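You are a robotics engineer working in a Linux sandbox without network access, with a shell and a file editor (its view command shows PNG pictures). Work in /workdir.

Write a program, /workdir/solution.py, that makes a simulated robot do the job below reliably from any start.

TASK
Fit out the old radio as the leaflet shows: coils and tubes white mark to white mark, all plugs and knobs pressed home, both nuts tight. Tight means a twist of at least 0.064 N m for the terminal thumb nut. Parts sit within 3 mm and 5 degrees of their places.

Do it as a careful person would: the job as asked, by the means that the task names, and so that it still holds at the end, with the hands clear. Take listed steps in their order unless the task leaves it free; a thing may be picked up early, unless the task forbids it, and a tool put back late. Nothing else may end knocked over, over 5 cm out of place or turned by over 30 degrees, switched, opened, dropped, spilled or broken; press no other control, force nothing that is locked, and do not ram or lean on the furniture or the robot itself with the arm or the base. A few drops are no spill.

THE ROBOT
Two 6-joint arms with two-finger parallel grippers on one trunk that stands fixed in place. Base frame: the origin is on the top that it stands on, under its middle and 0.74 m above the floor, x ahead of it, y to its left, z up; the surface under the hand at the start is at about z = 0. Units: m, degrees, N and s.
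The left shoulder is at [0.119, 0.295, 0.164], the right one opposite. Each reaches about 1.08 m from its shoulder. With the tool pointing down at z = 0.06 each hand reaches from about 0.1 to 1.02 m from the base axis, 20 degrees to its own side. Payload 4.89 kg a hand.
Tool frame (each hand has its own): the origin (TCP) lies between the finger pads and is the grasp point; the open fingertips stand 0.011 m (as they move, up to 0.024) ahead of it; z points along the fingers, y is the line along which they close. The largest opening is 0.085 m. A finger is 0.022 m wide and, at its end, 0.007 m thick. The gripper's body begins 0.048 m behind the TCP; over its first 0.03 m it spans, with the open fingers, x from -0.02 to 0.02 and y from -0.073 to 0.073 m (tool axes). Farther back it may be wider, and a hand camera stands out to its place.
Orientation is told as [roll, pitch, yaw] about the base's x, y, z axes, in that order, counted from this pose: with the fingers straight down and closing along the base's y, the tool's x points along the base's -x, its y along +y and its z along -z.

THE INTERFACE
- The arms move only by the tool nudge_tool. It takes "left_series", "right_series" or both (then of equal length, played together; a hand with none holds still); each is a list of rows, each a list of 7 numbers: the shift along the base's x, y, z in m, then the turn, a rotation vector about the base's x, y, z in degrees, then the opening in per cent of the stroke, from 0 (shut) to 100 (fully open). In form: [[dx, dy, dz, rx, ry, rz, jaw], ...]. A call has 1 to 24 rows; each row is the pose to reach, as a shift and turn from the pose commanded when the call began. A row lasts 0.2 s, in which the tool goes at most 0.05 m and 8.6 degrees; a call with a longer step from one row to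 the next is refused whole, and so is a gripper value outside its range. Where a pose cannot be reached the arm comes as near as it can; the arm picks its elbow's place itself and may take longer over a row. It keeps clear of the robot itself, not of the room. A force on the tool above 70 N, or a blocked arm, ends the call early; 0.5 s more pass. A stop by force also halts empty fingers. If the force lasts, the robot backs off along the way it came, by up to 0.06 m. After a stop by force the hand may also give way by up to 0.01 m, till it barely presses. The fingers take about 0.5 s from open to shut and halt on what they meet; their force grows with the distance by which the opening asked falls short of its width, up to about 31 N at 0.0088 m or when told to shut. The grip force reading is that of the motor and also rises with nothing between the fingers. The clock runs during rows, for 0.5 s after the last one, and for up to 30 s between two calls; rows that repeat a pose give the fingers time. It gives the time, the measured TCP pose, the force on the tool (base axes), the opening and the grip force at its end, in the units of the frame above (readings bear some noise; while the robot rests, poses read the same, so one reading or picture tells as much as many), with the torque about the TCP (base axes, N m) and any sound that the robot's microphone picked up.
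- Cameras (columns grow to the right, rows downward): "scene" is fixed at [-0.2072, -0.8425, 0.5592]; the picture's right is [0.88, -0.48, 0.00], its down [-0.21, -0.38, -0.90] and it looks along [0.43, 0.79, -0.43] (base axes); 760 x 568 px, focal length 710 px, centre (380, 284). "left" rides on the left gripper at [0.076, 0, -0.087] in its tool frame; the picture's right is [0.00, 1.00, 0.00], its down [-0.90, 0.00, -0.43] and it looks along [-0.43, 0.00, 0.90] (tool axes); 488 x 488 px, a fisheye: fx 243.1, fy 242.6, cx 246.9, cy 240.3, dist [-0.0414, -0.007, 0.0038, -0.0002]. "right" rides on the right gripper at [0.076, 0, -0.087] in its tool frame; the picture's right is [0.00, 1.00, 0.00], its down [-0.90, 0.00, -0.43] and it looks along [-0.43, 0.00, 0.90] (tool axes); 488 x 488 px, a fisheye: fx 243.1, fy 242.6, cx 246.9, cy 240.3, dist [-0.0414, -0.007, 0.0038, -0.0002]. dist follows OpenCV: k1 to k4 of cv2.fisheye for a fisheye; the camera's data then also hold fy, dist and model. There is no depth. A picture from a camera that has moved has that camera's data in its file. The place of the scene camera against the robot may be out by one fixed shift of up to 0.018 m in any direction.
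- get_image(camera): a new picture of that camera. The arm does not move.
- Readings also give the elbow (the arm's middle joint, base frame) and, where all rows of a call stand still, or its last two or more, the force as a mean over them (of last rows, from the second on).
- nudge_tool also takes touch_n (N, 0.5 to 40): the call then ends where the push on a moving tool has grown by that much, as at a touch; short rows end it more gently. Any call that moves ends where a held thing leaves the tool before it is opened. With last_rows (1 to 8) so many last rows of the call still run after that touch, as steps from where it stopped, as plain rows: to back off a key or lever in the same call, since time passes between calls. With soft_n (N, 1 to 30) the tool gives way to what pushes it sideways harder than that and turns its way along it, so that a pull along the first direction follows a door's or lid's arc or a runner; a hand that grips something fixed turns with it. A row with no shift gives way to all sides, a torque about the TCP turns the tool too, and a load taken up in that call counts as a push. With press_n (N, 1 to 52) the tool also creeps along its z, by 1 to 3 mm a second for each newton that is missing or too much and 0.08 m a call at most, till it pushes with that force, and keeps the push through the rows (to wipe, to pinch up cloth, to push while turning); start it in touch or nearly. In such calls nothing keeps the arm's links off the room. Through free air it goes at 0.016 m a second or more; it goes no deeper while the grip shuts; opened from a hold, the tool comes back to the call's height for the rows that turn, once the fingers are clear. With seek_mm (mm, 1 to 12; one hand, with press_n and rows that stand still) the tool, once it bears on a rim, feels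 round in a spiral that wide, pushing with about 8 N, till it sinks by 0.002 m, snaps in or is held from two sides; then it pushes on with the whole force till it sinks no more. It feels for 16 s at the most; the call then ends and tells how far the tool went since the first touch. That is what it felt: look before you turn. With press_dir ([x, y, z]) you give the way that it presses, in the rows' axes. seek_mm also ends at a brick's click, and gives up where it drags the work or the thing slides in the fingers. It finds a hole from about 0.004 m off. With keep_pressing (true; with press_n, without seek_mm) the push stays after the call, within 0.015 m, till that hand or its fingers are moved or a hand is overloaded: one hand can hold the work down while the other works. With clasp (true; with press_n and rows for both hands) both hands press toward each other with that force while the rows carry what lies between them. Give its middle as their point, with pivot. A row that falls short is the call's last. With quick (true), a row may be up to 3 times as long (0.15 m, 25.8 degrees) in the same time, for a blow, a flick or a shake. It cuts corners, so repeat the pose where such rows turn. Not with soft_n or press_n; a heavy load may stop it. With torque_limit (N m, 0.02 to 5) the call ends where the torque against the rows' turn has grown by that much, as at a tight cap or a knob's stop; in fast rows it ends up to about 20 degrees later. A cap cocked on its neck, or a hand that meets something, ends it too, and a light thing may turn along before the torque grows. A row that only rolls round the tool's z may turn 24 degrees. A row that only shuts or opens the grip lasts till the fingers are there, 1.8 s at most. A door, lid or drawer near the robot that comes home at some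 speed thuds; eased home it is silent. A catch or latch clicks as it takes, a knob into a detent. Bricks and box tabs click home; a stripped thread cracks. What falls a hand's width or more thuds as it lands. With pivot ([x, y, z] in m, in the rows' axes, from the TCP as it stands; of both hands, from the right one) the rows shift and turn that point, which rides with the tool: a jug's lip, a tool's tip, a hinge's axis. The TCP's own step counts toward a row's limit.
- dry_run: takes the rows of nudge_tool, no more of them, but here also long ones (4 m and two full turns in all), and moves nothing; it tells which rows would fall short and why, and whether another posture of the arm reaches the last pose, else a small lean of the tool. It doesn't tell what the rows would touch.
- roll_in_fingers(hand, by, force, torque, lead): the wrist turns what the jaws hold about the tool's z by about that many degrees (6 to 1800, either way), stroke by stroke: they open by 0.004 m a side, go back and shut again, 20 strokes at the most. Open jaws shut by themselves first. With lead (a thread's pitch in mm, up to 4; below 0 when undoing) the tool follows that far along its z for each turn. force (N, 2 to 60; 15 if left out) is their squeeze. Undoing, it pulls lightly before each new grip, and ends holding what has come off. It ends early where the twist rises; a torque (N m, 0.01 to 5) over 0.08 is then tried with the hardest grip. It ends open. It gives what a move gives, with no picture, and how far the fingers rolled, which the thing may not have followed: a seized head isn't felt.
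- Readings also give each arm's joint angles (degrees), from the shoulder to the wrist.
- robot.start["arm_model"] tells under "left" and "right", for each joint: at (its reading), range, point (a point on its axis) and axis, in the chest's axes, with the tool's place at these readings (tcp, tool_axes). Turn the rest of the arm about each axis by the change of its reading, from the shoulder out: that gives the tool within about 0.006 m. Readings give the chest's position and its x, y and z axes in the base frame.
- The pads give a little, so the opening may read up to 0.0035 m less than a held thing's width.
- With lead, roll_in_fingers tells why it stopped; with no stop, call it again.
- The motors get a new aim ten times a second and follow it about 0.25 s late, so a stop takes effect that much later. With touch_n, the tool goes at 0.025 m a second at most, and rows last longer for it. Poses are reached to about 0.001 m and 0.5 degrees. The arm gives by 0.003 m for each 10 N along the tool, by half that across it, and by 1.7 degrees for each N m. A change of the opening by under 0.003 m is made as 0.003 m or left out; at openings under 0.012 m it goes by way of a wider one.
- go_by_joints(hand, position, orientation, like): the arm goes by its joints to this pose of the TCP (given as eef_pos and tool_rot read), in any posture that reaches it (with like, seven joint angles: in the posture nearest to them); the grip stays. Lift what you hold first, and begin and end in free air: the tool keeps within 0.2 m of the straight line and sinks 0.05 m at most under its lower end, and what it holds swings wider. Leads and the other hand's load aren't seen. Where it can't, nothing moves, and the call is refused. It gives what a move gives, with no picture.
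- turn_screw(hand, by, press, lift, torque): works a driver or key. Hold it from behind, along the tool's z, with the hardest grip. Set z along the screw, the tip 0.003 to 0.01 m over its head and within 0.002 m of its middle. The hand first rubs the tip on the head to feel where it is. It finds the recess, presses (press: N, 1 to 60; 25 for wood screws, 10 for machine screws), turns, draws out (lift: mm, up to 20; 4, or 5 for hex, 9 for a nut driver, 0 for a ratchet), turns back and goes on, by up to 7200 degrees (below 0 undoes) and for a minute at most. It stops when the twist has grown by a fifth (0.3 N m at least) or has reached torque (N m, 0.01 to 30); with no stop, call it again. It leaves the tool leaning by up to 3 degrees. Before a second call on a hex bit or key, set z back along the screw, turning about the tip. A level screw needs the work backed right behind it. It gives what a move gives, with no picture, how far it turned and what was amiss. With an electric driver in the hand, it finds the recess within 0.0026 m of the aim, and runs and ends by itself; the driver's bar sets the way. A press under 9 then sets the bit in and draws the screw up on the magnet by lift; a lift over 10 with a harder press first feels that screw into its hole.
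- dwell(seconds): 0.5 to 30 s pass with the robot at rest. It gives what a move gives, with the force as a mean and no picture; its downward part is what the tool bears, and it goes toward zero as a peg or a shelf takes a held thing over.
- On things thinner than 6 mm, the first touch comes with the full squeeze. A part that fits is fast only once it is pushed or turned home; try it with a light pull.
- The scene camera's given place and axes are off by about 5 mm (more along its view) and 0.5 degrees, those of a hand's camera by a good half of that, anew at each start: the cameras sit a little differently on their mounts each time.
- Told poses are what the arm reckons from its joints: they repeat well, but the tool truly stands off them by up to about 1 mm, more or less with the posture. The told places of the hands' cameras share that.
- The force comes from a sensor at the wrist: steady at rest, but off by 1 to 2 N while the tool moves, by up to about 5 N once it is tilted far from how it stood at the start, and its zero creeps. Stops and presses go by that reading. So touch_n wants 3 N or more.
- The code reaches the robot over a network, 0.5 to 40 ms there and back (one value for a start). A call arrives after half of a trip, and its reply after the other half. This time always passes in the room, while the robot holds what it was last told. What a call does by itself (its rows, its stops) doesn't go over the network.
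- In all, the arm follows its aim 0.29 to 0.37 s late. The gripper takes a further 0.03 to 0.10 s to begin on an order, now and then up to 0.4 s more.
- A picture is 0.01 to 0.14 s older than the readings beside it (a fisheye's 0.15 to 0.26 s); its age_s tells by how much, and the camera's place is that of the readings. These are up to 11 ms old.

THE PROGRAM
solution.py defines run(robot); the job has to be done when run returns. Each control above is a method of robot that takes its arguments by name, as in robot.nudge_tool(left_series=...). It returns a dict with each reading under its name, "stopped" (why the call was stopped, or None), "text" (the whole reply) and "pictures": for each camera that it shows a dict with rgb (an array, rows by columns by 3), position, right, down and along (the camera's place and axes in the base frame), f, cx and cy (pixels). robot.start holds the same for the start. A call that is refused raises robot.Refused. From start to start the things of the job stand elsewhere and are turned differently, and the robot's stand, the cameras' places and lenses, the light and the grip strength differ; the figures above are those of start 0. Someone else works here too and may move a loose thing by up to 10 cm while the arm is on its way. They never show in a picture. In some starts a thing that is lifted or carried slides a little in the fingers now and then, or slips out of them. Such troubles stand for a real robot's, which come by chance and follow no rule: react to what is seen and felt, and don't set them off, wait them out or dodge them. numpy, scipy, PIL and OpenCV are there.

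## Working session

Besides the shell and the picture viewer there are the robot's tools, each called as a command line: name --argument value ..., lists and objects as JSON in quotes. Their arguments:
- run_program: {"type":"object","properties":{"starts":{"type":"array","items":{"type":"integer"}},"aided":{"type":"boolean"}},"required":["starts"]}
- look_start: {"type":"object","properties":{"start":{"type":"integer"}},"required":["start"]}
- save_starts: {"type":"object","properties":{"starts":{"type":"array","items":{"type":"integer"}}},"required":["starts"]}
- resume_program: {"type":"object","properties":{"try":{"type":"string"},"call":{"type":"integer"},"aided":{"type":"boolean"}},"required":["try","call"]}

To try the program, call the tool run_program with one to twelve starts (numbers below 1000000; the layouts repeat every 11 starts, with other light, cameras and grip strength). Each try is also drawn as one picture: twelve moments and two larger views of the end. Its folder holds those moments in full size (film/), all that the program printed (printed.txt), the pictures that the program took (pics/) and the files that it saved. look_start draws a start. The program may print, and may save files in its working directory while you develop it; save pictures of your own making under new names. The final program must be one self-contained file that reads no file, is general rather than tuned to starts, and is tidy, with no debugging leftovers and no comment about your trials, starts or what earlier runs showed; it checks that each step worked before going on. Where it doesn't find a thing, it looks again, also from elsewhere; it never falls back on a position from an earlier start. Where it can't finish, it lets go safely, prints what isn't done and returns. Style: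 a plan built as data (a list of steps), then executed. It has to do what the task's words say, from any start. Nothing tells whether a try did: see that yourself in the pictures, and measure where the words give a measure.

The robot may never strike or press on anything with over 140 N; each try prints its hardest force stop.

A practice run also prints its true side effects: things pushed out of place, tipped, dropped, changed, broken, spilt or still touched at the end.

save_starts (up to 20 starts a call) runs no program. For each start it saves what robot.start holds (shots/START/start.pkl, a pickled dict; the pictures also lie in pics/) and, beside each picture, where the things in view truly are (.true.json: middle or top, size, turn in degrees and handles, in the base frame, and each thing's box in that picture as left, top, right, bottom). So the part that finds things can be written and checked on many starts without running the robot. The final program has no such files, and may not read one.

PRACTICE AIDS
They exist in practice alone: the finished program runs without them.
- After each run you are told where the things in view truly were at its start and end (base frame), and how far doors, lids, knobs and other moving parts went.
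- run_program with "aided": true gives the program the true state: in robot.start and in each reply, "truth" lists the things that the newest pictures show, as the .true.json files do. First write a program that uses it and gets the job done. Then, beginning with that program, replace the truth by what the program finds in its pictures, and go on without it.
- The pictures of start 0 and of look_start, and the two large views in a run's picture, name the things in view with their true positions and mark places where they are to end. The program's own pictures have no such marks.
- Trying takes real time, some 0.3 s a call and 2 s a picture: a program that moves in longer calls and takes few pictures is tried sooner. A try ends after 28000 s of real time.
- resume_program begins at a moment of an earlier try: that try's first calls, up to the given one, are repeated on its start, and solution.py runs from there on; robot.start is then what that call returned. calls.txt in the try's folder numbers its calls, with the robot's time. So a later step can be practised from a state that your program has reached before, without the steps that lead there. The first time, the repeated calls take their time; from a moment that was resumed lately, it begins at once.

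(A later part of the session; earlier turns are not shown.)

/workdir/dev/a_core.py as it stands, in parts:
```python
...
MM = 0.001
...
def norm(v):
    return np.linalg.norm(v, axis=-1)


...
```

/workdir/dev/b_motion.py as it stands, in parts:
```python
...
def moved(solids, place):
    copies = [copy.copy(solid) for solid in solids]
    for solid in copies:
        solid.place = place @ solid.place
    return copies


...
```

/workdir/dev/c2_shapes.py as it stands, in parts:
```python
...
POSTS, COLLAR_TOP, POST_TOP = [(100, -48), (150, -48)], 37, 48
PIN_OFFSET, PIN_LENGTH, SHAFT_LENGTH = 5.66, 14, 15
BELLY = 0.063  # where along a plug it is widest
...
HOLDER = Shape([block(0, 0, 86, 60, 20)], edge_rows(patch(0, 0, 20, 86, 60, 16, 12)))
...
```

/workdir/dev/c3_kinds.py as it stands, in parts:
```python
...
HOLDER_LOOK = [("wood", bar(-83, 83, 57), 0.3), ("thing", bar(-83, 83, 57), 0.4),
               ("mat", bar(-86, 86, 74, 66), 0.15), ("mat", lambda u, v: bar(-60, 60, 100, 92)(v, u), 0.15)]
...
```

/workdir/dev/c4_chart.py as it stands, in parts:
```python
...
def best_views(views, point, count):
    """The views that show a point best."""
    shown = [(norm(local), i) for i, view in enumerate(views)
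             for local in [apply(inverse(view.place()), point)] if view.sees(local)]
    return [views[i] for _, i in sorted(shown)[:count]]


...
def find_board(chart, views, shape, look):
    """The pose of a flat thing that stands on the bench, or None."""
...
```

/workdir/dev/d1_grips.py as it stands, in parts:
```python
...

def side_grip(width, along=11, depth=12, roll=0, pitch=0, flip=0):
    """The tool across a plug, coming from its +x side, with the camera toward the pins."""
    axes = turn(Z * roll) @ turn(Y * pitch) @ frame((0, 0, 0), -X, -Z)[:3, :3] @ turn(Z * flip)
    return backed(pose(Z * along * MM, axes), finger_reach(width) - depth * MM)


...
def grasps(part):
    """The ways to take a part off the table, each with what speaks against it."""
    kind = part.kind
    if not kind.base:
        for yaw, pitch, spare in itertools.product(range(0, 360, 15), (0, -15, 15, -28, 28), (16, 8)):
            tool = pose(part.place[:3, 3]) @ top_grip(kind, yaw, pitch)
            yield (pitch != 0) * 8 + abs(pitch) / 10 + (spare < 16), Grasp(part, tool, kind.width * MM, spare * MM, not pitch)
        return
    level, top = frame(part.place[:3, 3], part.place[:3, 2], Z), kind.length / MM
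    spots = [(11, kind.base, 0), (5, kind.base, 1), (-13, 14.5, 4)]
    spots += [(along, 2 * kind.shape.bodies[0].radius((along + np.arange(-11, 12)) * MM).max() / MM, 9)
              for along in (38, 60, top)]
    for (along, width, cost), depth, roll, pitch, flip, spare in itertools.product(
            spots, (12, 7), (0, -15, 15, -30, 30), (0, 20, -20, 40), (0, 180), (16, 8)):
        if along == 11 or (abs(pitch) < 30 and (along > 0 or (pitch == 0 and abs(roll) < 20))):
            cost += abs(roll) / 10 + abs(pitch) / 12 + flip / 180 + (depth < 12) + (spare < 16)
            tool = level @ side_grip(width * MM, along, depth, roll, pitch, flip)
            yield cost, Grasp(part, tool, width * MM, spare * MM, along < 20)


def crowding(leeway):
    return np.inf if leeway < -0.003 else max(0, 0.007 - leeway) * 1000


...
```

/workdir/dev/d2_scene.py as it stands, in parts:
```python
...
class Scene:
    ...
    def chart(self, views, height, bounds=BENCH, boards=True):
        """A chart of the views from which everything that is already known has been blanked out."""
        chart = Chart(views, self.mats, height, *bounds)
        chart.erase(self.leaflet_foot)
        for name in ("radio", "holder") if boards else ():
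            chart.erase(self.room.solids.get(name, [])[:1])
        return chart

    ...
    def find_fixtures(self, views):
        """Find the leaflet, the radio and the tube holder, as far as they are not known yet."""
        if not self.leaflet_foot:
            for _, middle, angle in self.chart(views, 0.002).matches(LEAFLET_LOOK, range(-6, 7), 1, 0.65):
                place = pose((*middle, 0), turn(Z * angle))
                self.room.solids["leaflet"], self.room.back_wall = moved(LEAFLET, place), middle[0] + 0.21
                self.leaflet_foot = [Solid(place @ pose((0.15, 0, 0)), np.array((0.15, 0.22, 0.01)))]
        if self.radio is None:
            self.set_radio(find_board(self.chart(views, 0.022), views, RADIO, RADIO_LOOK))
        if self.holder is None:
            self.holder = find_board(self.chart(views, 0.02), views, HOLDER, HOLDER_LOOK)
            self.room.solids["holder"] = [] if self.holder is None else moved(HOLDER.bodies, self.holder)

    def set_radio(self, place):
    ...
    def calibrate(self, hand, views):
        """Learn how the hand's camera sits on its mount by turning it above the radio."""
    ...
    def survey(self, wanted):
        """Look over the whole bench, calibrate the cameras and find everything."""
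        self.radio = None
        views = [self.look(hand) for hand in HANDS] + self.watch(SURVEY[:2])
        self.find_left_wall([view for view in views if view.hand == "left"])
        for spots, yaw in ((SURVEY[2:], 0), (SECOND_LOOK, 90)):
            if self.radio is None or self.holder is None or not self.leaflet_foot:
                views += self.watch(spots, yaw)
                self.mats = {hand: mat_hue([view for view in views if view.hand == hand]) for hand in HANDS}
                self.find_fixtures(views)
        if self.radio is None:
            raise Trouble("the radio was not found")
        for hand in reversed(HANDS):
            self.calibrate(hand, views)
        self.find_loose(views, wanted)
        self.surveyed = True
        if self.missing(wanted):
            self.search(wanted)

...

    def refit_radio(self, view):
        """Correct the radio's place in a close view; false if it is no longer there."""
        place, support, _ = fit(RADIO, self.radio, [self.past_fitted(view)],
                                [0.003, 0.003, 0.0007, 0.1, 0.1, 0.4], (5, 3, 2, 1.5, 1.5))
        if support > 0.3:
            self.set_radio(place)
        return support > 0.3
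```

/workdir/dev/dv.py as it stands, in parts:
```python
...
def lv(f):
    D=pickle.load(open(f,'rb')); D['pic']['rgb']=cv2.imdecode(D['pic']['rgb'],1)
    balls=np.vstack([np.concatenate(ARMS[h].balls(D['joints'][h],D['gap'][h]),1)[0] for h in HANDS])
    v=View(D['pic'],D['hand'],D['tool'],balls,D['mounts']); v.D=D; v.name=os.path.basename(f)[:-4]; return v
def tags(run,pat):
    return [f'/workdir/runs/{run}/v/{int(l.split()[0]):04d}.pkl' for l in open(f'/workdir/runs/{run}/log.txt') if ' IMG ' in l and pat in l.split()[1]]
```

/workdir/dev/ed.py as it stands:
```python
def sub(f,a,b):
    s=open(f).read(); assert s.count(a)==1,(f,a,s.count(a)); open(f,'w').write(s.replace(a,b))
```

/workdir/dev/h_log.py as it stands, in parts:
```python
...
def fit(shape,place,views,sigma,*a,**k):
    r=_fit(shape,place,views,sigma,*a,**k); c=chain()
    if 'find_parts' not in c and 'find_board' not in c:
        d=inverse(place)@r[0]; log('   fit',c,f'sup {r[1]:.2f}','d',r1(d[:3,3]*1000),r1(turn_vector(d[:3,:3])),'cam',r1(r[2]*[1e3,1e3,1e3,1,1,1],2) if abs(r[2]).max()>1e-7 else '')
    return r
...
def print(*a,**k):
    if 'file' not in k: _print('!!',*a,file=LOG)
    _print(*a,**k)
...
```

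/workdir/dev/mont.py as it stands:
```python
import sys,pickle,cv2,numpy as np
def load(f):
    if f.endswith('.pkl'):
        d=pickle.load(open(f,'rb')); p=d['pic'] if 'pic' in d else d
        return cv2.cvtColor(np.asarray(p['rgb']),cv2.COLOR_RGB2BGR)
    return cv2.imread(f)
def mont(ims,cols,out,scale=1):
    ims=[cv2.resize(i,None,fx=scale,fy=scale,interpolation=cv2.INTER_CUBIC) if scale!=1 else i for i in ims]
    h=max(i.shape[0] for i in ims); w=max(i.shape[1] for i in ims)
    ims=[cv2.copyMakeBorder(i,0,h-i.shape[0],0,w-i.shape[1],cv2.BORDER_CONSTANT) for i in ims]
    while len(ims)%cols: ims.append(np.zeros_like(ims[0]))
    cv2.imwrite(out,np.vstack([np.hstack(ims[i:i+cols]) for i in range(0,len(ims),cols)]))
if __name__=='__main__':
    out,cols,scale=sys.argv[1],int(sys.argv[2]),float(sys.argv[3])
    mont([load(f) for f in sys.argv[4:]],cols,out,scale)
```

```bash
cd /workdir/dev; python3 - <<'EOF'
from ed import sub
f='c2_shapes.py'
sub(f,'PIN_OFFSET, PIN_LENGTH, SHAFT_LENGTH = 5.66, 14, 15','PIN_OFFSET, SHAFT_LENGTH = 5.66, 15')
f='d1_grips.py'
sub(f,'def side_grip(width, along=11,','def side_grip(width, along=9,')
sub(f,'spots = [(11, kind.base, 0), (5, kind.base, 1),','spots = [(9, kind.base, 0), (4, kind.base, 1),')
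sub(f,'if along == 11 or (','if along == 9 or (')
sub(f,'''    return np.inf if leeway < -0.003 else max(0, 0.007 - leeway) * 1000
''','''    """What speaks against a move that has so little room."""
    return max(0, 7 - leeway / MM) + 8 * max(0, 2 - leeway / MM)
''')
f='d2_scene.py'
sub(f,'''            self.holder = find_board(self.chart(views, 0.02), views, HOLDER, HOLDER_LOOK)
            self.room.solids["holder"] = [] if self.holder is None else moved(HOLDER.bodies, self.holder)
''','''            self.set_holder(find_board(self.chart(views, 0.02), views, HOLDER, HOLDER_LOOK))

    def set_holder(self, place):
        if place is not None:
            self.holder, self.room.solids["holder"] = place, moved(HOLDER.bodies, place)
''')
sub(f,'''            self.calibrate(hand, views)
        self.find_loose''','''            self.calibrate(hand, views)
        self.refit_holder(views)
        self.find_loose''')
sub(f,'''    def refit_radio(self, view):
''','''    def refit_holder(self, views):
        if self.holder is not None:
            place, support, _ = fit(HOLDER, self.holder, views, [0.003, 0.003, 0.0002, 0, 0, 1], (4, 3, 2, 1.5))
            self.set_holder(place if support > 0.4 else None)

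    def refit_radio(self, view):
''')
EOF
cat > t17.py <<'EOF'
from dv import *
for d in sorted(glob.glob('/workdir/runs/012_*')):
    run=os.path.basename(d); fs=tags(run,'survey'); vs=[lv(f) for f in fs]; ap=[lv(f) for f in tags(run,'approach')]
    m=ap[0].D['mounts']
    for v in vs: v.mounts=m
    H=ap[0].D['holder']; t=[t for v in vs for t in v.D['truth'] if t['name']=='tube holder'][0]; tr=np.array(t['centre'])[:2]
    e=lambda P:np.round((P[:2,3]-tr)*1000,1).tolist()
    near=best_views(vs,H[:3,3],4)
    P,s,_=fit(HOLDER,H,near,[0.003,0.003,0.0002,0,0,1],(4,3,2,1.5)); P2,s2,_=fit(HOLDER,H,vs,[0.003,0.003,0.0002,0,0,1],(4,3,2,1.5))
    o=[]
    for v in ap:
        if norm(v.place()[:2,3]-H[:2,3])<0.17: Q,s3,_=fit(HOLDER,P,[v],[0.003,0.003,0.0002,0,0,1],(4,3,2,1.5)); o.append(f'{e(Q)}{s3:.2f}')
    print(run[-2:],t['size'],e(H),e(P),round(s,2),e(P2),round(s2,2),'|',*o[:5])
EOF
python3 t17.py
```

```text
22 [0.12, 0.172, 0.02] [-2.2, -0.4] [0.0, 0.0] 0.95 [-0.1, -0.0] 0.93 | [0.2, 0.3]0.93 [-0.1, -0.4]0.92
23 [0.12, 0.172, 0.02] [-1.2, -3.7] [-0.2, -0.2] 0.9 [-0.2, -0.3] 0.92 | [-0.7, -0.1]0.98 [-0.2, -0.6]0.99 [-0.4, -0.2]0.97
24 [0.12, 0.172, 0.02] [-2.6, 0.1] [-0.0, -0.2] 0.89 [0.1, -0.5] 0.91 | [0.2, 0.3]0.87 [0.2, 1.0]0.99 [1.0, -0.1]0.99
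25 [0.12, 0.172, 0.02] [-4.0, -2.7] [0.0, 0.0] 0.96 [-0.0, -0.1] 0.93 | [0.2, 0.3]0.99 [0.4, 0.1]0.99 [0.1, -0.3]0.99 [0.6, -0.1]0.94
26 [0.12, 0.172, 0.02] [-4.8, -1.7] [-0.3, -0.4] 0.89 [0.1, -0.5] 0.89 | [0.1, -0.5]0.94 [-0.2, -0.5]0.95 [0.0, -0.3]0.89 [1.1, -0.6]0.93 [0.0, -0.4]0.99
27 [0.12, 0.172, 0.02] [-0.6, -3.3] [0.3, -0.4] 0.93 [0.4, -0.4] 0.94 | [0.0, -0.1]0.99 [0.7, -0.1]0.99 [0.6, -0.1]0.94 [0.3, -0.7]0.97 [-0.2, -0.0]0.90
28 [0.12, 0.172, 0.02] [1.2, -1.8] [-0.1, -0.2] 0.96 [-0.2, -0.2] 0.94 | [0.2, 0.3]0.96
29 [0.12, 0.172, 0.02] [0.2, -0.6] [0.3, -0.1] 0.98 [0.3, -0.1] 0.94 | [0.5, 0.1]0.99
30 [0.12, 0.172, 0.02] [-1.2, -0.5] [0.1, 0.1] 0.93 [0.1, 0.1] 0.88 | [0.2, -0.0]0.94 [0.2, 0.4]0.97
31 [0.12, 0.172, 0.02] [-0.3, 0.1] [-0.1, 0.1] 0.91 [-0.0, 0.0] 0.92 | [0.0, 0.1]0.99 [-0.2, 0.3]0.98 [0.2, 0.3]0.98 [0.2, -0.0]0.99
32 [0.12, 0.172, 0.02] [1.4, -2.1] [-0.4, -0.4] 0.94 [-0.3, -0.4] 0.91 |
```

```bash
cd /workdir; ls; ls dev; wc -l dev/*.py; cat mk.sh; cat dev/a_core.py
```

```text
__pycache__
dev
mk.sh
pics
runs
shots
solution.py
start0
CAL.pkl
G6.pkl
Pradio.pkl
SC.pkl
a_core.py
b_motion.py
ba.py
base0.py
c1_vision.py
c2_shapes.py
c3_kinds.py
c4_chart.py
camlib.py
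d1_grips.py
d2_scene.py
d3_hands.py
d4_job.py
dv.py
e1.py
e2.py
e3.py
e4.py
e5.py
e6.py
e7.py
e8.py
ed.py
fake.py
h_log.py
in_det.pkl
in_red.pkl
k6.py
lg.sh
mont.py
o1.txt
o2.txt
pushes.py
refine.py
sv.py
t1.py
t10.py
t11.py
t12.py
t13.py
t14.py
t15.py
t16.py
t17.py
t2.py
t3.py
t4.py
t5.py
t6.py
t7.py
t8.py
t9.py
t_blk.py
t_cov.py
t_dbg.py
t_dry.py
t_dry2.py
t_grasp.py
t_job.py
t_lay.py
t_plug.py
t_plug2.py
t_post.py
t_radio.py
t_small.py
x_truth.py
x_util.py
   227 dev/a_core.py
   336 dev/b_motion.py
    87 dev/ba.py
    41 dev/base0.py
   165 dev/c1_vision.py
   122 dev/c2_shapes.py
   102 dev/c3_kinds.py
   126 dev/c4_chart.py
    35 dev/camlib.py
    87 dev/d1_grips.py
   211 dev/d2_scene.py
   236 dev/d3_hands.py
   205 dev/d4_job.py
    35 dev/dv.py
    21 dev/e1.py
    55 dev/e2.py
    67 dev/e3.py
    47 dev/e4.py
    33 dev/e5.py
    43 dev/e6.py
    10 dev/e7.py
    16 dev/e8.py
     2 dev/ed.py
    29 dev/fake.py
    66 dev/h_log.py
     5 dev/k6.py
    15 dev/mont.py
    15 dev/pushes.py
    41 dev/refine.py
    15 dev/sv.py
     8 dev/t1.py
    21 dev/t10.py
    22 dev/t11.py
    13 dev/t12.py
     9 dev/t13.py
    11 dev/t14.py
     8 dev/t15.py
    17 dev/t16.py
    13 dev/t17.py
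    35 dev/t2.py
    37 dev/t3.py
     8 dev/t4.py
    14 dev/t5.py
    10 dev/t6.py
    19 dev/t7.py
    13 dev/t8.py
    11 dev/t9.py
     9 dev/t_blk.py
    24 dev/t_cov.py
    10 dev/t_dbg.py
    25 dev/t_dry.py
    18 dev/t_dry2.py
    15 dev/t_grasp.py
    40 dev/t_job.py
    11 dev/t_lay.py
    30 dev/t_plug.py
    22 dev/t_plug2.py
    18 dev/t_post.py
    38 dev/t_radio.py
    24 dev/t_small.py
    21 dev/x_truth.py
    46 dev/x_util.py
  3115 total
#!/bin/bash
# usage: mk.sh [experiment.py]
cd /workdir
python3 - "$@" <<'PY'
import glob,os,sys
fs=sorted(glob.glob('dev/[a-d]_*.py')+glob.glob('dev/[a-d][0-9]_*.py'),key=lambda f:os.path.basename(f).replace('_','0'))
if len(sys.argv)>1: fs+=['dev/x_util.py']+['dev/'+a for a in sys.argv[1:]]
open('solution.py','w').write(''.join(open(f).read() for f in fs))
PY
python3 -m py_compile solution.py && wc -l solution.py
import copy
import itertools
from dataclasses import dataclass, replace

import cv2
import numpy as np
from scipy import ndimage
from scipy.spatial.transform import Rotation

# ---------------------------------------------------------------------------------------------
# Geometry helpers (metres and degrees; a pose is a 4 x 4 matrix)
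# ---------------------------------------------------------------------------------------------

MM = 0.001
X, Y, Z = np.eye(3)
DOWN = np.diag([-1.0, 1.0, -1.0])
HANDS = ("left", "right")


class Trouble(Exception):
    """A step did not work as planned."""


def other(hand):
    return "left" if hand == "right" else "right"


def norm(v):
    return np.linalg.norm(v, axis=-1)


def unit(v):
    v = np.asarray(v, float)
    return v / np.maximum(norm(v), 1e-12)[..., None]


def wrap(angle):
    return (angle + 180.0) % 360.0 - 180.0


def heading(v):
    return float(np.degrees(np.arctan2(v[1], v[0])))


def angle_between(a, b):
    return float(np.degrees(np.arccos(np.clip(unit(a) @ unit(b), -1, 1))))


def turn(vector):
    return Rotation.from_rotvec(vector, degrees=True).as_matrix()


def turn_vector(matrix):
    return Rotation.from_matrix(matrix).as_rotvec(degrees=True)


def pose(position=(0, 0, 0), axes=None):
    result = np.eye(4)
    result[:3, 3] = position
    if axes is not None:
        result[:3, :3] = axes
    return result


def frame(position, z, x):
    """The pose whose z axis is z and whose x axis lies nearest to x."""
    z = unit(z)
    y = unit(np.cross(z, x))
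    return pose(position, np.column_stack([np.cross(y, z), y, z]))


def inverse(t):
    return pose(-t[:3, :3].T @ t[:3, 3], t[:3, :3].T)


def apply(t, points):
    return np.asarray(points, float) @ t[:3, :3].T + t[:3, 3]


def shifted(t, shift):
    return pose(t[:3, 3] + shift, t[:3, :3])


def spun(t, angle):
    """The pose turned about its own z axis."""
    return t @ pose(axes=turn(Z * angle))


def backed(t, distance):
    """The pose drawn back along its own z axis."""
    return t @ pose(-distance * Z)


def pointing_down(position, yaw=0.0):
    return pose(position, turn(Z * yaw) @ DOWN)


def blend(a, b, share):
    swing = turn_vector(b[:3, :3] @ a[:3, :3].T)
    return pose(a[:3, 3] + (b[:3, 3] - a[:3, 3]) * share, turn(swing * share) @ a[:3, :3])


def apart(a, b):
    """Distance and angle between two poses."""
    return norm(b[:3, 3] - a[:3, 3]), norm(turn_vector(b[:3, :3] @ a[:3, :3].T))


# ---------------------------------------------------------------------------------------------
# The arms: kinematics and a hull of balls
# ---------------------------------------------------------------------------------------------

STROKE = 0.085
CAMERA_MOUNT = frame((0.076, 0, -0.087), (-0.4286, 0, 0.9035), Y)


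def finger_reach(gap):
    """How far the fingertips stand ahead of the TCP at an opening."""
    return np.interp(gap, [0.0, 0.02, 0.04, 0.06, 0.085], [0.024, 0.0238, 0.0222, 0.0187, 0.011])


def hand_balls(gap):
    """Balls (x, y, z, radius) in the tool frame that cover the gripper and its camera."""
    tip, half = finger_reach(gap), gap / 2
    balls = [(0, 0, z, 0.040) for z in (-0.105, -0.135)]
    balls += [(0, 0, -0.072, 0.026), (0.081, 0, -0.098, 0.023), (0.05, 0, -0.11, 0.018)]
    for side in (-1, 1):
        balls += [(x, side * (half + 0.004), tip - back, 0.0042)
                  for x in (-0.0075, 0, 0.0075) for back in (0.004, 0.012, 0.02, 0.028)]
        balls += [(x, side * (half + 0.011), tip - 0.038, 0.011) for x in (-0.005, 0.005)]
        balls += [(0, side * (half + 0.013), tip - 0.055, 0.018),
                  (0, side * (0.032 + 0.5 * half), -0.07, 0.021),
                  (0, side * 0.03, -0.075, 0.024)]
    return np.array(balls)


class Arm:
    """A six-joint arm; the left one is the mirror image of the right one."""

    UPPER, FORE, OFFSET, WRIST, TOOL = 0.425, 0.392, 0.134, 0.1, 0.242

    def __init__(self, name, start):
        model = start["arm_model"][name]
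        self.mirror = np.array([1.0, 1.0 if name == "right" else -1.0, 1.0])
        self.shoulder = (np.array(model["point"][0]) + start["chest position"]) * self.mirror
        self.limits = np.delete(np.array(model["range"]), 2, axis=0) + [1.0, -1.0]

    def links(self, joints):
        """For rows of joint angles: points along the arm, its sideways axis and the tool's pose."""
        q = np.radians(np.atleast_2d(joints))[:, :, None]
        out = np.cos(q[:, 0]) * X + np.sin(q[:, 0]) * Y
        side = np.cross(Z, out)

        def leaning(angle):
            return np.sin(angle) * out + np.cos(angle) * Z

        pitch = q[:, 1] + q[:, 2] - q[:, 3]
        elbow = self.shoulder + self.UPPER * leaning(q[:, 1])
        wrist = elbow + self.FORE * leaning(q[:, 1] + q[:, 2])
        link = leaning(pitch + np.pi / 2)
        centre = wrist + self.OFFSET * side + self.WRIST * link
        z = np.cos(q[:, 4]) * side - np.sin(q[:, 4]) * leaning(pitch)
        x = -link * np.cos(q[:, 5]) - np.cross(z, link) * np.sin(q[:, 5])
        x, z = x * self.mirror, z * self.mirror
        tool = np.tile(np.eye(4), (len(q), 1, 1))
        tool[:, :3] = np.stack([x, np.cross(z, x), z, centre * self.mirror + self.TOOL * z], -1)
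        points = [np.broadcast_to(self.shoulder, elbow.shape), elbow, wrist, centre]
        return [p * self.mirror for p in points], side * self.mirror, tool

    def tool(self, joints):
        return self.links(joints)[2][0]

    def solve(self, tool):
        """The elbow-up joint angles that reach a pose, or None."""
        x, z, tcp = (tool[:3, i] * self.mirror for i in (0, 2, 3))
        centre = tcp - self.TOOL * z - self.shoulder
        radius = np.hypot(*centre[:2])
        if radius < self.OFFSET + 0.02:
            return None
        pan = np.arctan2(centre[1], centre[0]) - np.arcsin(self.OFFSET / radius)
        out, side = np.array([[np.cos(pan), np.sin(pan), 0], [-np.sin(pan), np.cos(pan), 0]])
        pitch = np.arctan2(-z @ out, -z[2])
        link = np.cos(pitch) * out - np.sin(pitch) * Z
        wrist = centre - self.WRIST * link
        ahead, up = wrist @ out, wrist[2]
        bend = (ahead ** 2 + up ** 2 - self.UPPER ** 2 - self.FORE ** 2) / (2 * self.UPPER * self.FORE)
        if abs(bend) > 0.97 or abs(z @ side) > 0.96:
            return None
        bend = np.arccos(bend)
        lift = np.arctan2(ahead, up) - np.arctan2(self.FORE * np.sin(bend),
                                                  self.UPPER + self.FORE * np.cos(bend))
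        roll = np.arctan2(-x @ np.cross(z, link), -x @ link)
        joints = np.degrees([pan, lift, bend, lift + bend - pitch, np.arccos(z @ side), roll])
        inside = np.all(joints >= self.limits[:, 0]) and np.all(joints <= self.limits[:, 1])
        return joints if inside else None

    def balls(self, joints, gap, load=None):
        """Hulls of the shoulder with the upper arm, of the forearm with the wrist, and of the hand."""
        (shoulder, elbow, wrist, centre), side, tool = self.links(joints)

        def rod(a, b, radius, count):
            share = np.linspace(0, 1, count)[None, :, None]
            points = a[:, None] * (1 - share) + b[:, None] * share
            return np.concatenate([points, np.full_like(points[..., :1], radius)], -1)

        bend = wrist + self.OFFSET * side
        along = tool[:, :3, 2]
        near = [rod(shoulder - 0.15 * Z, shoulder - 0.11 * Z, 0.076, 2),
                rod(shoulder - 0.07 * Z, shoulder + 0.02 * Z, 0.063, 4),
                rod(shoulder + 0.04 * side, shoulder + 0.158 * side, 0.063, 5),
                rod(shoulder + 0.138 * side, elbow + 0.138 * side, 0.053, 13),
                rod(elbow + 0.02 * side, elbow + 0.158 * side, 0.062, 5)]
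        far = [rod(elbow + 0.007 * side, wrist + 0.007 * side, 0.042, 14),
               rod(wrist - 0.013 * side, bend, 0.044, 6),
               rod(bend - 0.2 * (centre - bend), centre, 0.044, 5),
               rod(centre - 0.02 * along, centre + 0.09 * along, 0.044, 5)]
        local = hand_balls(gap) if load is None else np.vstack([hand_balls(gap), load])
        hand = np.empty((len(tool), len(local), 4))
        hand[..., :3] = local[:, :3] @ tool[:, :3, :3].transpose(0, 2, 1) + tool[:, None, :3, 3]
        hand[..., 3] = local[:, 3]
        return np.concatenate(near, 1), np.concatenate(far, 1), hand


def ball_gap(a, b):
    """The least gap between two sets of balls, for each row of the first."""
    squares = (a[..., :3] ** 2).sum(-1)[..., None] + (b[..., :3] ** 2).sum(-1)[..., None, :]
    squares -= 2 * a[..., :3] @ np.swapaxes(b[..., :3], -1, -2)
    return (np.sqrt(np.maximum(squares, 0)) - a[..., 3:] - b[..., None, :, 3]).min((-1, -2))
```

```bash
cd /workdir; cat dev/b_motion.py
```

```text
# ---------------------------------------------------------------------------------------------
# The room as obstacles
# ---------------------------------------------------------------------------------------------

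@dataclass
class Solid:
    """A box, or with round=True a cylinder about z, given by its middle and half sizes."""
    place: np.ndarray
    half: tuple
    round: bool = False

    def distance(self, points):
        local = (points - self.place[:3, 3]) @ self.place[:3, :3]
        if self.round:
            over = np.stack([norm(local[..., :2]) - self.half[0], abs(local[..., 2]) - self.half[2]], -1)
        else:
            over = abs(local) - self.half
        return norm(np.maximum(over, 0)) + np.minimum(over.max(-1), 0)


def moved(solids, place):
    copies = [copy.copy(solid) for solid in solids]
    for solid in copies:
        solid.place = place @ solid.place
    return copies


def solid_gap(solids, balls, enough=0.03):
    """For each row of balls: its least gap to the solids, counted up to `enough`."""
    gap = np.full(balls.shape[:-1], enough)
    x, y, z = np.moveaxis(balls[..., :3], -1, 0)
    for solid in solids:
        middle, span = solid.place[:3, 3], abs(solid.place[:3, :3]) @ solid.half + enough
        near = ((abs(z - middle[2]) < span[2] + balls[..., 3]) & (abs(x - middle[0]) < span[0] + balls[..., 3])
                & (abs(y - middle[1]) < span[1] + balls[..., 3]))
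        if near.any():
            gap[near] = np.minimum(gap[near], solid.distance(balls[near][:, :3]) - balls[near][:, 3])
    return gap.min(-1)


TRUNK = [Solid(pose((0, 0, 0.05)), (0.05, 0.05, 0.05), True),
         Solid(pose((-0.01, 0, 0.1)), (0.095, 0.035, 0.035)),
         Solid(frame((-0.125, 0, 0.61), (-0.25, 0, 0.97), X), (0.04, 0.04, 0.53), True)]


class Room:
    """What the arms have to keep clear of: walls and named groups of solids."""

    def __init__(self):
        self.left_wall, self.back_wall = 0.575, 0.66
        self.solids = {}

    def gap(self, balls, without=()):
        walls = np.minimum(self.left_wall - balls[..., 1], self.back_wall - balls[..., 0])
        solids = [s for name, group in self.solids.items() if name not in without for s in group]
        return np.minimum((walls - balls[..., 3]).min(-1), solid_gap(solids + TRUNK, balls))


# ---------------------------------------------------------------------------------------------
# Moving
# ---------------------------------------------------------------------------------------------

ROW_SHIFT, ROW_TURN, ROW_ROLL, CALL_ROWS = 0.045, 8.0, 20, 24
SELF_MARGIN = 0.02  # the robot stops by itself when its links come about this near each other
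YIELD = 0.0004  # how far the arm gives for each newton
PARKING = [np.array([pan, lift, bend, lift + bend, 90.0, 0.0])
           for pan in range(-10, 120, 20) for lift, bend in ((0, 90), (0, 60), (-20, 100), (-5, 35))]
PARKING += [np.array([pan, -5, 35, 30, 90.0, 0.0]) for pan in (-40, -80, -120, -150)]


class Body:
    """The two arms: what they read, where they may go, and the calls that move them."""

    def __init__(self, robot, room):
        self.robot, self.room, self.state = robot, room, robot.start
        self.arms = {hand: Arm(hand, robot.start) for hand in HANDS}
        self.aim = {hand: self.tool(hand) for hand in HANDS}
        self.jaw = {hand: self.gap(hand) for hand in HANDS}
        self.load = dict.fromkeys(HANDS)
        self.heard = ""

    def tool(self, hand):
        axes = Rotation.from_euler("xyz", self.state[hand + "_tool_rot"], degrees=True).as_matrix()
        return pose(self.state[hand + "_eef_pos"], axes @ DOWN)

    def joints(self, hand):
        return np.delete(self.state[hand + "_joint angles"], 2)

    def gap(self, hand):
        return self.state[hand + "_finger_gap"]

    def squeeze(self, hand):
        return self.state[hand + "_grip_force"]

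    def force(self, hand):
        return np.array(self.state[hand + "_force"])

    def hull(self, hand, joints=None, gap=None):
        """Balls over an arm and its load, or, with a gap, over the empty hand at that opening."""
        joints = self.joints(hand) if joints is None else joints
        if gap is not None:
            return self.arms[hand].balls(joints, gap)
        return self.arms[hand].balls(joints, max(self.gap(hand), self.jaw[hand]), self.load[hand])

    def bare_hull(self):
        """Balls over both arms as they stand, without their loads."""
        return np.vstack([np.concatenate(self.hull(hand, gap=self.gap(hand)), 1)[0] for hand in HANDS])

    def clearance(self, hand, joints, gap=None, without=()):
        """For rows of joint angles: how far the arm keeps from the room, itself and the other shoulder."""
        near, far, tool = self.hull(hand, joints, gap)
        arm = np.minimum(self.room.gap(np.concatenate([near[:, 6:], far], 1)),
                         (far[..., 2] - far[..., 3]).min(-1))
        outer = np.concatenate([far[:, 10:], self.arms[hand].balls(joints, STROKE)[2]], 1)
        own = np.minimum(ball_gap(outer, near[:, :-7]), ball_gap(outer, self.hull(other(hand))[0][:, :6]))
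        return np.minimum(np.minimum(arm - 0.008, own - SELF_MARGIN), self.room.gap(tool, without))

    def spacing(self, hand, joints, others=None, gap=None):
        """For rows of joint angles: how far the arm keeps from the other one."""
        return ball_gap(np.concatenate(self.hull(hand, joints, gap), 1),
                        np.concatenate(self.hull(other(hand), others), 1))

    def room_to_move(self, hand, joints):
        tool = self.hull(hand, joints)[2]
        above = (tool[..., 2] - tool[..., 3]).min(-1)
        return np.minimum(np.minimum(self.clearance(hand, joints), above), self.spacing(hand, joints) - SELF_MARGIN)

    def track(self, hand, poses):
        """Joint angles along straight lines through the poses, or None where the arm cannot follow."""
        dense = list(poses[:1])
        for a, b in zip(poses, poses[1:]):
            shift, angle = apart(a, b)
            count = int(max(shift / 0.012, angle / 6)) + 1
            dense += [blend(a, b, (i + 1) / count) for i in range(count)]
        joints = [self.arms[hand].solve(p) for p in dense]
        if any(q is None for q in joints) or abs(np.diff(joints, axis=0)).max(initial=0) > 40:
            return None
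        return np.array(joints)

    def leeway(self, hand, poses, gap=None, without=()):
        """How far the arm would keep from everything that stays put on its way through the poses."""
        joints = self.track(hand, poses)
        return -np.inf if joints is None else self.clearance(hand, joints, gap, without).min()

    def call(self, name, **arguments):
        try:
            self.state = getattr(self.robot, name)(**arguments)
        except self.robot.Refused as reason:
            raise Trouble(f"{name} was refused: {reason}") from reason
        self.heard += str(self.state.get("heard") or "")
        return self.state["stopped"]

    def follow(self, hand, poses, **options):
        """Play poses as rows; returns why the motion was stopped, if it was."""
        for first in range(0, len(poses), CALL_ROWS):
            base, rows = self.aim[hand], []
            for target in poses[first:first + CALL_ROWS]:
                swing = turn_vector(target[:3, :3] @ base[:3, :3].T)
                opening = np.clip(100 * self.jaw[hand] / STROKE, 0, 100)
                rows.append([float(v) for v in (*(target[:3, 3] - base[:3, 3]), *swing, opening)])
            stopped = self.call("nudge_tool", **{hand + "_series": rows}, **options)
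            off, swing = apart(self.tool(hand), target)
            short = f"{hand} hand out of reach" in self.state["text"]
            astray = (off > 0.0025 or swing > 1.5) and (short or norm(self.force(hand)) < 8)
            self.aim[hand] = self.tool(hand) if stopped or astray else target
            if stopped:
                return stopped
            if astray and short:
                raise Trouble(f"the {hand} hand fell short of its aim")
        return None

    def slide(self, hand, target, speed=0.1, **options):
        """A straight move; returns why it was stopped, if it was."""
        start = self.aim[hand]
        shift, angle = apart(start, target)
        count = int(max(shift / min(0.2 * speed, ROW_SHIFT), angle / ROW_TURN)) + 1
        return self.follow(hand, [blend(start, target, (i + 1) / count) for i in range(count)], **options)

    def glide(self, hand, target, speed=0.1):
        """A straight move that is expected to meet nothing."""
        stopped = self.slide(hand, target, speed)
        if stopped:
            raise Trouble(f"the {hand} hand was {stopped}")

    def settle(self, hand, target, tip=(0, 0, 0)):
        """Come to a pose nearby in steps, taking out the arm's error; last that at a tip in the tool frame."""
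        for distance in (0.008, 0.004):
            self.glide(hand, backed(target, distance))
            self.aim[hand] = self.tool(hand)
        self.glide(hand, shifted(self.aim[hand], apply(target, tip) - apply(self.aim[hand], tip)))

    def feel(self, hand, target, force=6, speed=0.025):
        """Go toward a pose till the hand touches something; returns how much of the way is left."""
        self.slide(hand, target, speed, touch_n=force)
        return (target[:3, 3] - self.tool(hand)[:3, 3]) @ target[:3, 2]

    def press(self, hand, force, **options):
        """Press down, then ease off; returns the height that the tool had under the push."""
        free = self.force(hand)[2]
        self.rest(hand, 12, press_n=force, press_dir=[0, 0, -1], **options)
        pressed = self.tool(hand)
        self.aim[hand] = shifted(pressed, -Z * YIELD * max(self.force(hand)[2] - free, 0))
        self.slide(hand, pressed)
        self.aim[hand] = self.tool(hand)
        return pressed[2, 3]

    def sink(self, hand, force):
        """Press down, giving way to the sides, till something snaps or the tool sinks no more."""
        for _ in range(3):
            before = self.tool(hand)[2, 3]
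            height = self.press(hand, force, soft_n=2)
            if self.snapped() or before - height < 0.001:
                break
        return height

    def snapped(self):
        return "snap" in self.heard or "click" in self.heard

    def roll(self, hand, angle, lead, **options):
        """Turn what lies between the fingers, stroke by stroke; returns how far, and why that ended early."""
        stopped = self.call("roll_in_fingers", hand=hand, by=angle, lead=lead, **options)
        self.aim[hand] = self.tool(hand)
        self.jaw[hand] = 0 if self.squeeze(hand) > 5 else self.gap(hand)
        return self.state["fingers rolled"], stopped or ""

    def spin(self, hand, angle):
        """Roll the hand about its own axis."""
        count = int(abs(angle) / ROW_ROLL) + 1
        stopped = self.follow(hand, [spun(self.aim[hand], angle * (i + 1) / count) for i in range(count)])
        if stopped:
            raise Trouble(f"the {hand} hand was {stopped}")

    def rest(self, hand, rows=2, **options):
        return self.follow(hand, [self.aim[hand]] * rows, **options)

    def grip(self, hand, gap):
        self.jaw[hand] = gap
        self.rest(hand, 3)

    def route(self, hand, goal, margin=0.02):
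        """Joint angles to pass through on a free way to the goal, or None."""
        arm, start = self.arms[hand], self.joints(hand)
        nodes = [start, goal]
        for tool in arm.links(np.linspace(start, goal, 4))[2]:
            for back, rise in ((0.04, 0), (0, 0.05), (0, 0.12), (0.1, 0.05), (0, 0.22)):
                nodes.append(arm.solve(shifted(tool, rise * Z - back * tool[:3, 2])))
        for pan, (lift, bend) in itertools.product((-20, 5, 30, 55, 80), ((-15, 115), (10, 95), (0, 70), (-5, 35))):
            nodes += [np.array([pan, lift, bend, lift + bend, 90, end[5]]) for end in (start, goal)]
        nodes = np.array([q for q in nodes if q is not None])
        slack = self.room_to_move(hand, nodes)
        need = np.minimum(margin, slack - 0.002)
        keep = (slack > margin) | (np.arange(len(nodes)) < 2) | (slack > slack[:2].min() + 0.004)
        nodes, need = nodes[keep], need[keep]
        cost = norm((nodes[:, None] - nodes[None]) * [1, 1, 0.8, 0.4, 0.4, 0.2]) + 8
        checked = set()
        while True:
            total, before = np.full(len(nodes), np.inf), np.zeros(len(nodes), int)
            total[0] = 0
            for _ in range(5):
                ways = total[:, None] + cost
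                better = ways.min(0) < total
                total[better], before[better] = ways.min(0)[better], ways.argmin(0)[better]
            if np.isinf(total[1]):
                return None
            way = [1]
            while way[0] != 0:
                way.insert(0, before[way[0]])
            legs = [leg for leg in zip(way, way[1:]) if leg not in checked]
            if not legs:
                return nodes[way]
            i, j = legs[0]
            checked.add((i, j))
            count = int(norm((nodes[j] - nodes[i]) * [1, 1, 1, 0.5, 0.5, 0.2]) / 1.5) + 3
            steps = np.linspace(nodes[i], nodes[j], count)
            tcp = arm.links(steps)[2][:, :3, 3]
            allowed = np.minimum(need[i] + 0.2 * norm(tcp - tcp[0]), need[j] + 0.2 * norm(tcp - tcp[-1]))
            if np.any(self.room_to_move(hand, steps) < np.minimum(allowed, max(min(need[i], need[j]), 0.6 * margin))):
                cost[i, j] = np.inf

    def drive(self, hand, way):
        """Go through joint angles, starting and ending gently."""
        dense = np.vstack([np.linspace(a, b, 80) for a, b in zip(way, way[1:])])
        tools = self.arms[hand].links(dense)[2]
        spin = Rotation.from_matrix(tools[1:, :3, :3] @ tools[:-1, :3, :3].transpose(0, 2, 1)).magnitude()
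        effort = np.max([norm(np.diff(tools[:, :3, 3], axis=0)) / ROW_SHIFT, np.degrees(spin) / ROW_TURN,
                         abs(np.diff(dense, axis=0)).max(1) / 9], 0)
        effort = np.concatenate([[0], np.cumsum(effort)])
        count = int(effort[-1]) + 2
        pace = np.array([0.5] + [1.0] * (count - 1) + [0.5])
        marks = np.cumsum(pace) / pace.sum() * effort[-1]
        joints = np.column_stack([np.interp(marks, effort, column) for column in dense.T])
        stopped = self.follow(hand, list(self.arms[hand].links(joints)[2]))
        if stopped:
            raise Trouble(f"the {hand} arm was {stopped}")

    def make_way(self, hand, joints, enough):
        """Park the other arm so that this one has room at the given rows of joint angles."""
        idle = other(hand)
        present, now = self.spacing(hand, joints).min(), self.joints(idle)
        if present > enough:
            return
        spots = [np.append(spot[:5], now[5]) for spot in PARKING]
        spots = [(min(self.spacing(hand, joints, spot).min(), enough + 0.01), spot) for spot in spots
                 if self.room_to_move(idle, spot)[0] > 0.003]
        for space, spot in sorted(spots, key=lambda s: norm(s[1] - now) - 5000 * s[0]):
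            way = self.route(idle, spot) if space > present + 0.003 else None
            if way is not None:
                self.drive(idle, way)
                return

    def park(self, hand):
        """Take a hand up and to its own side."""
        for spot in sorted(PARKING, key=lambda spot: abs(spot[0] - 15)):
            spot = np.append(spot[:5], self.joints(hand)[5])
            way = self.route(hand, spot) if self.room_to_move(hand, spot)[0] > 0.015 else None
            if way is not None:
                return self.drive(hand, way)

    def travel(self, hand, target, then=(), alone=True):
        """A planned move through free air.

        With `alone`, the other arm first makes way for it and for the poses that are to follow.
        """
        needed = self.track(hand, [target, *then])
        if needed is None or self.clearance(hand, needed[0])[0] < -0.003:
            raise Trouble(f"the {hand} hand cannot reach {target[:3, 3].round(3)}")
        whole = np.vstack([np.linspace(self.joints(hand), needed[0], 15), needed])
        for keep_free, enough, margin in ((needed, 0.06, 0.02), (whole, 0.08, 0.02), (whole, 0.2, 0.007)):
            if alone:
                self.make_way(hand, keep_free, enough)
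            way = self.route(hand, needed[0], margin) if self.spacing(hand, needed).min() > 0.015 * alone else None
            if way is not None:
                return self.drive(hand, way)
        raise Trouble(f"the {hand} arm finds no free way to {target[:3, 3].round(3)}")
```

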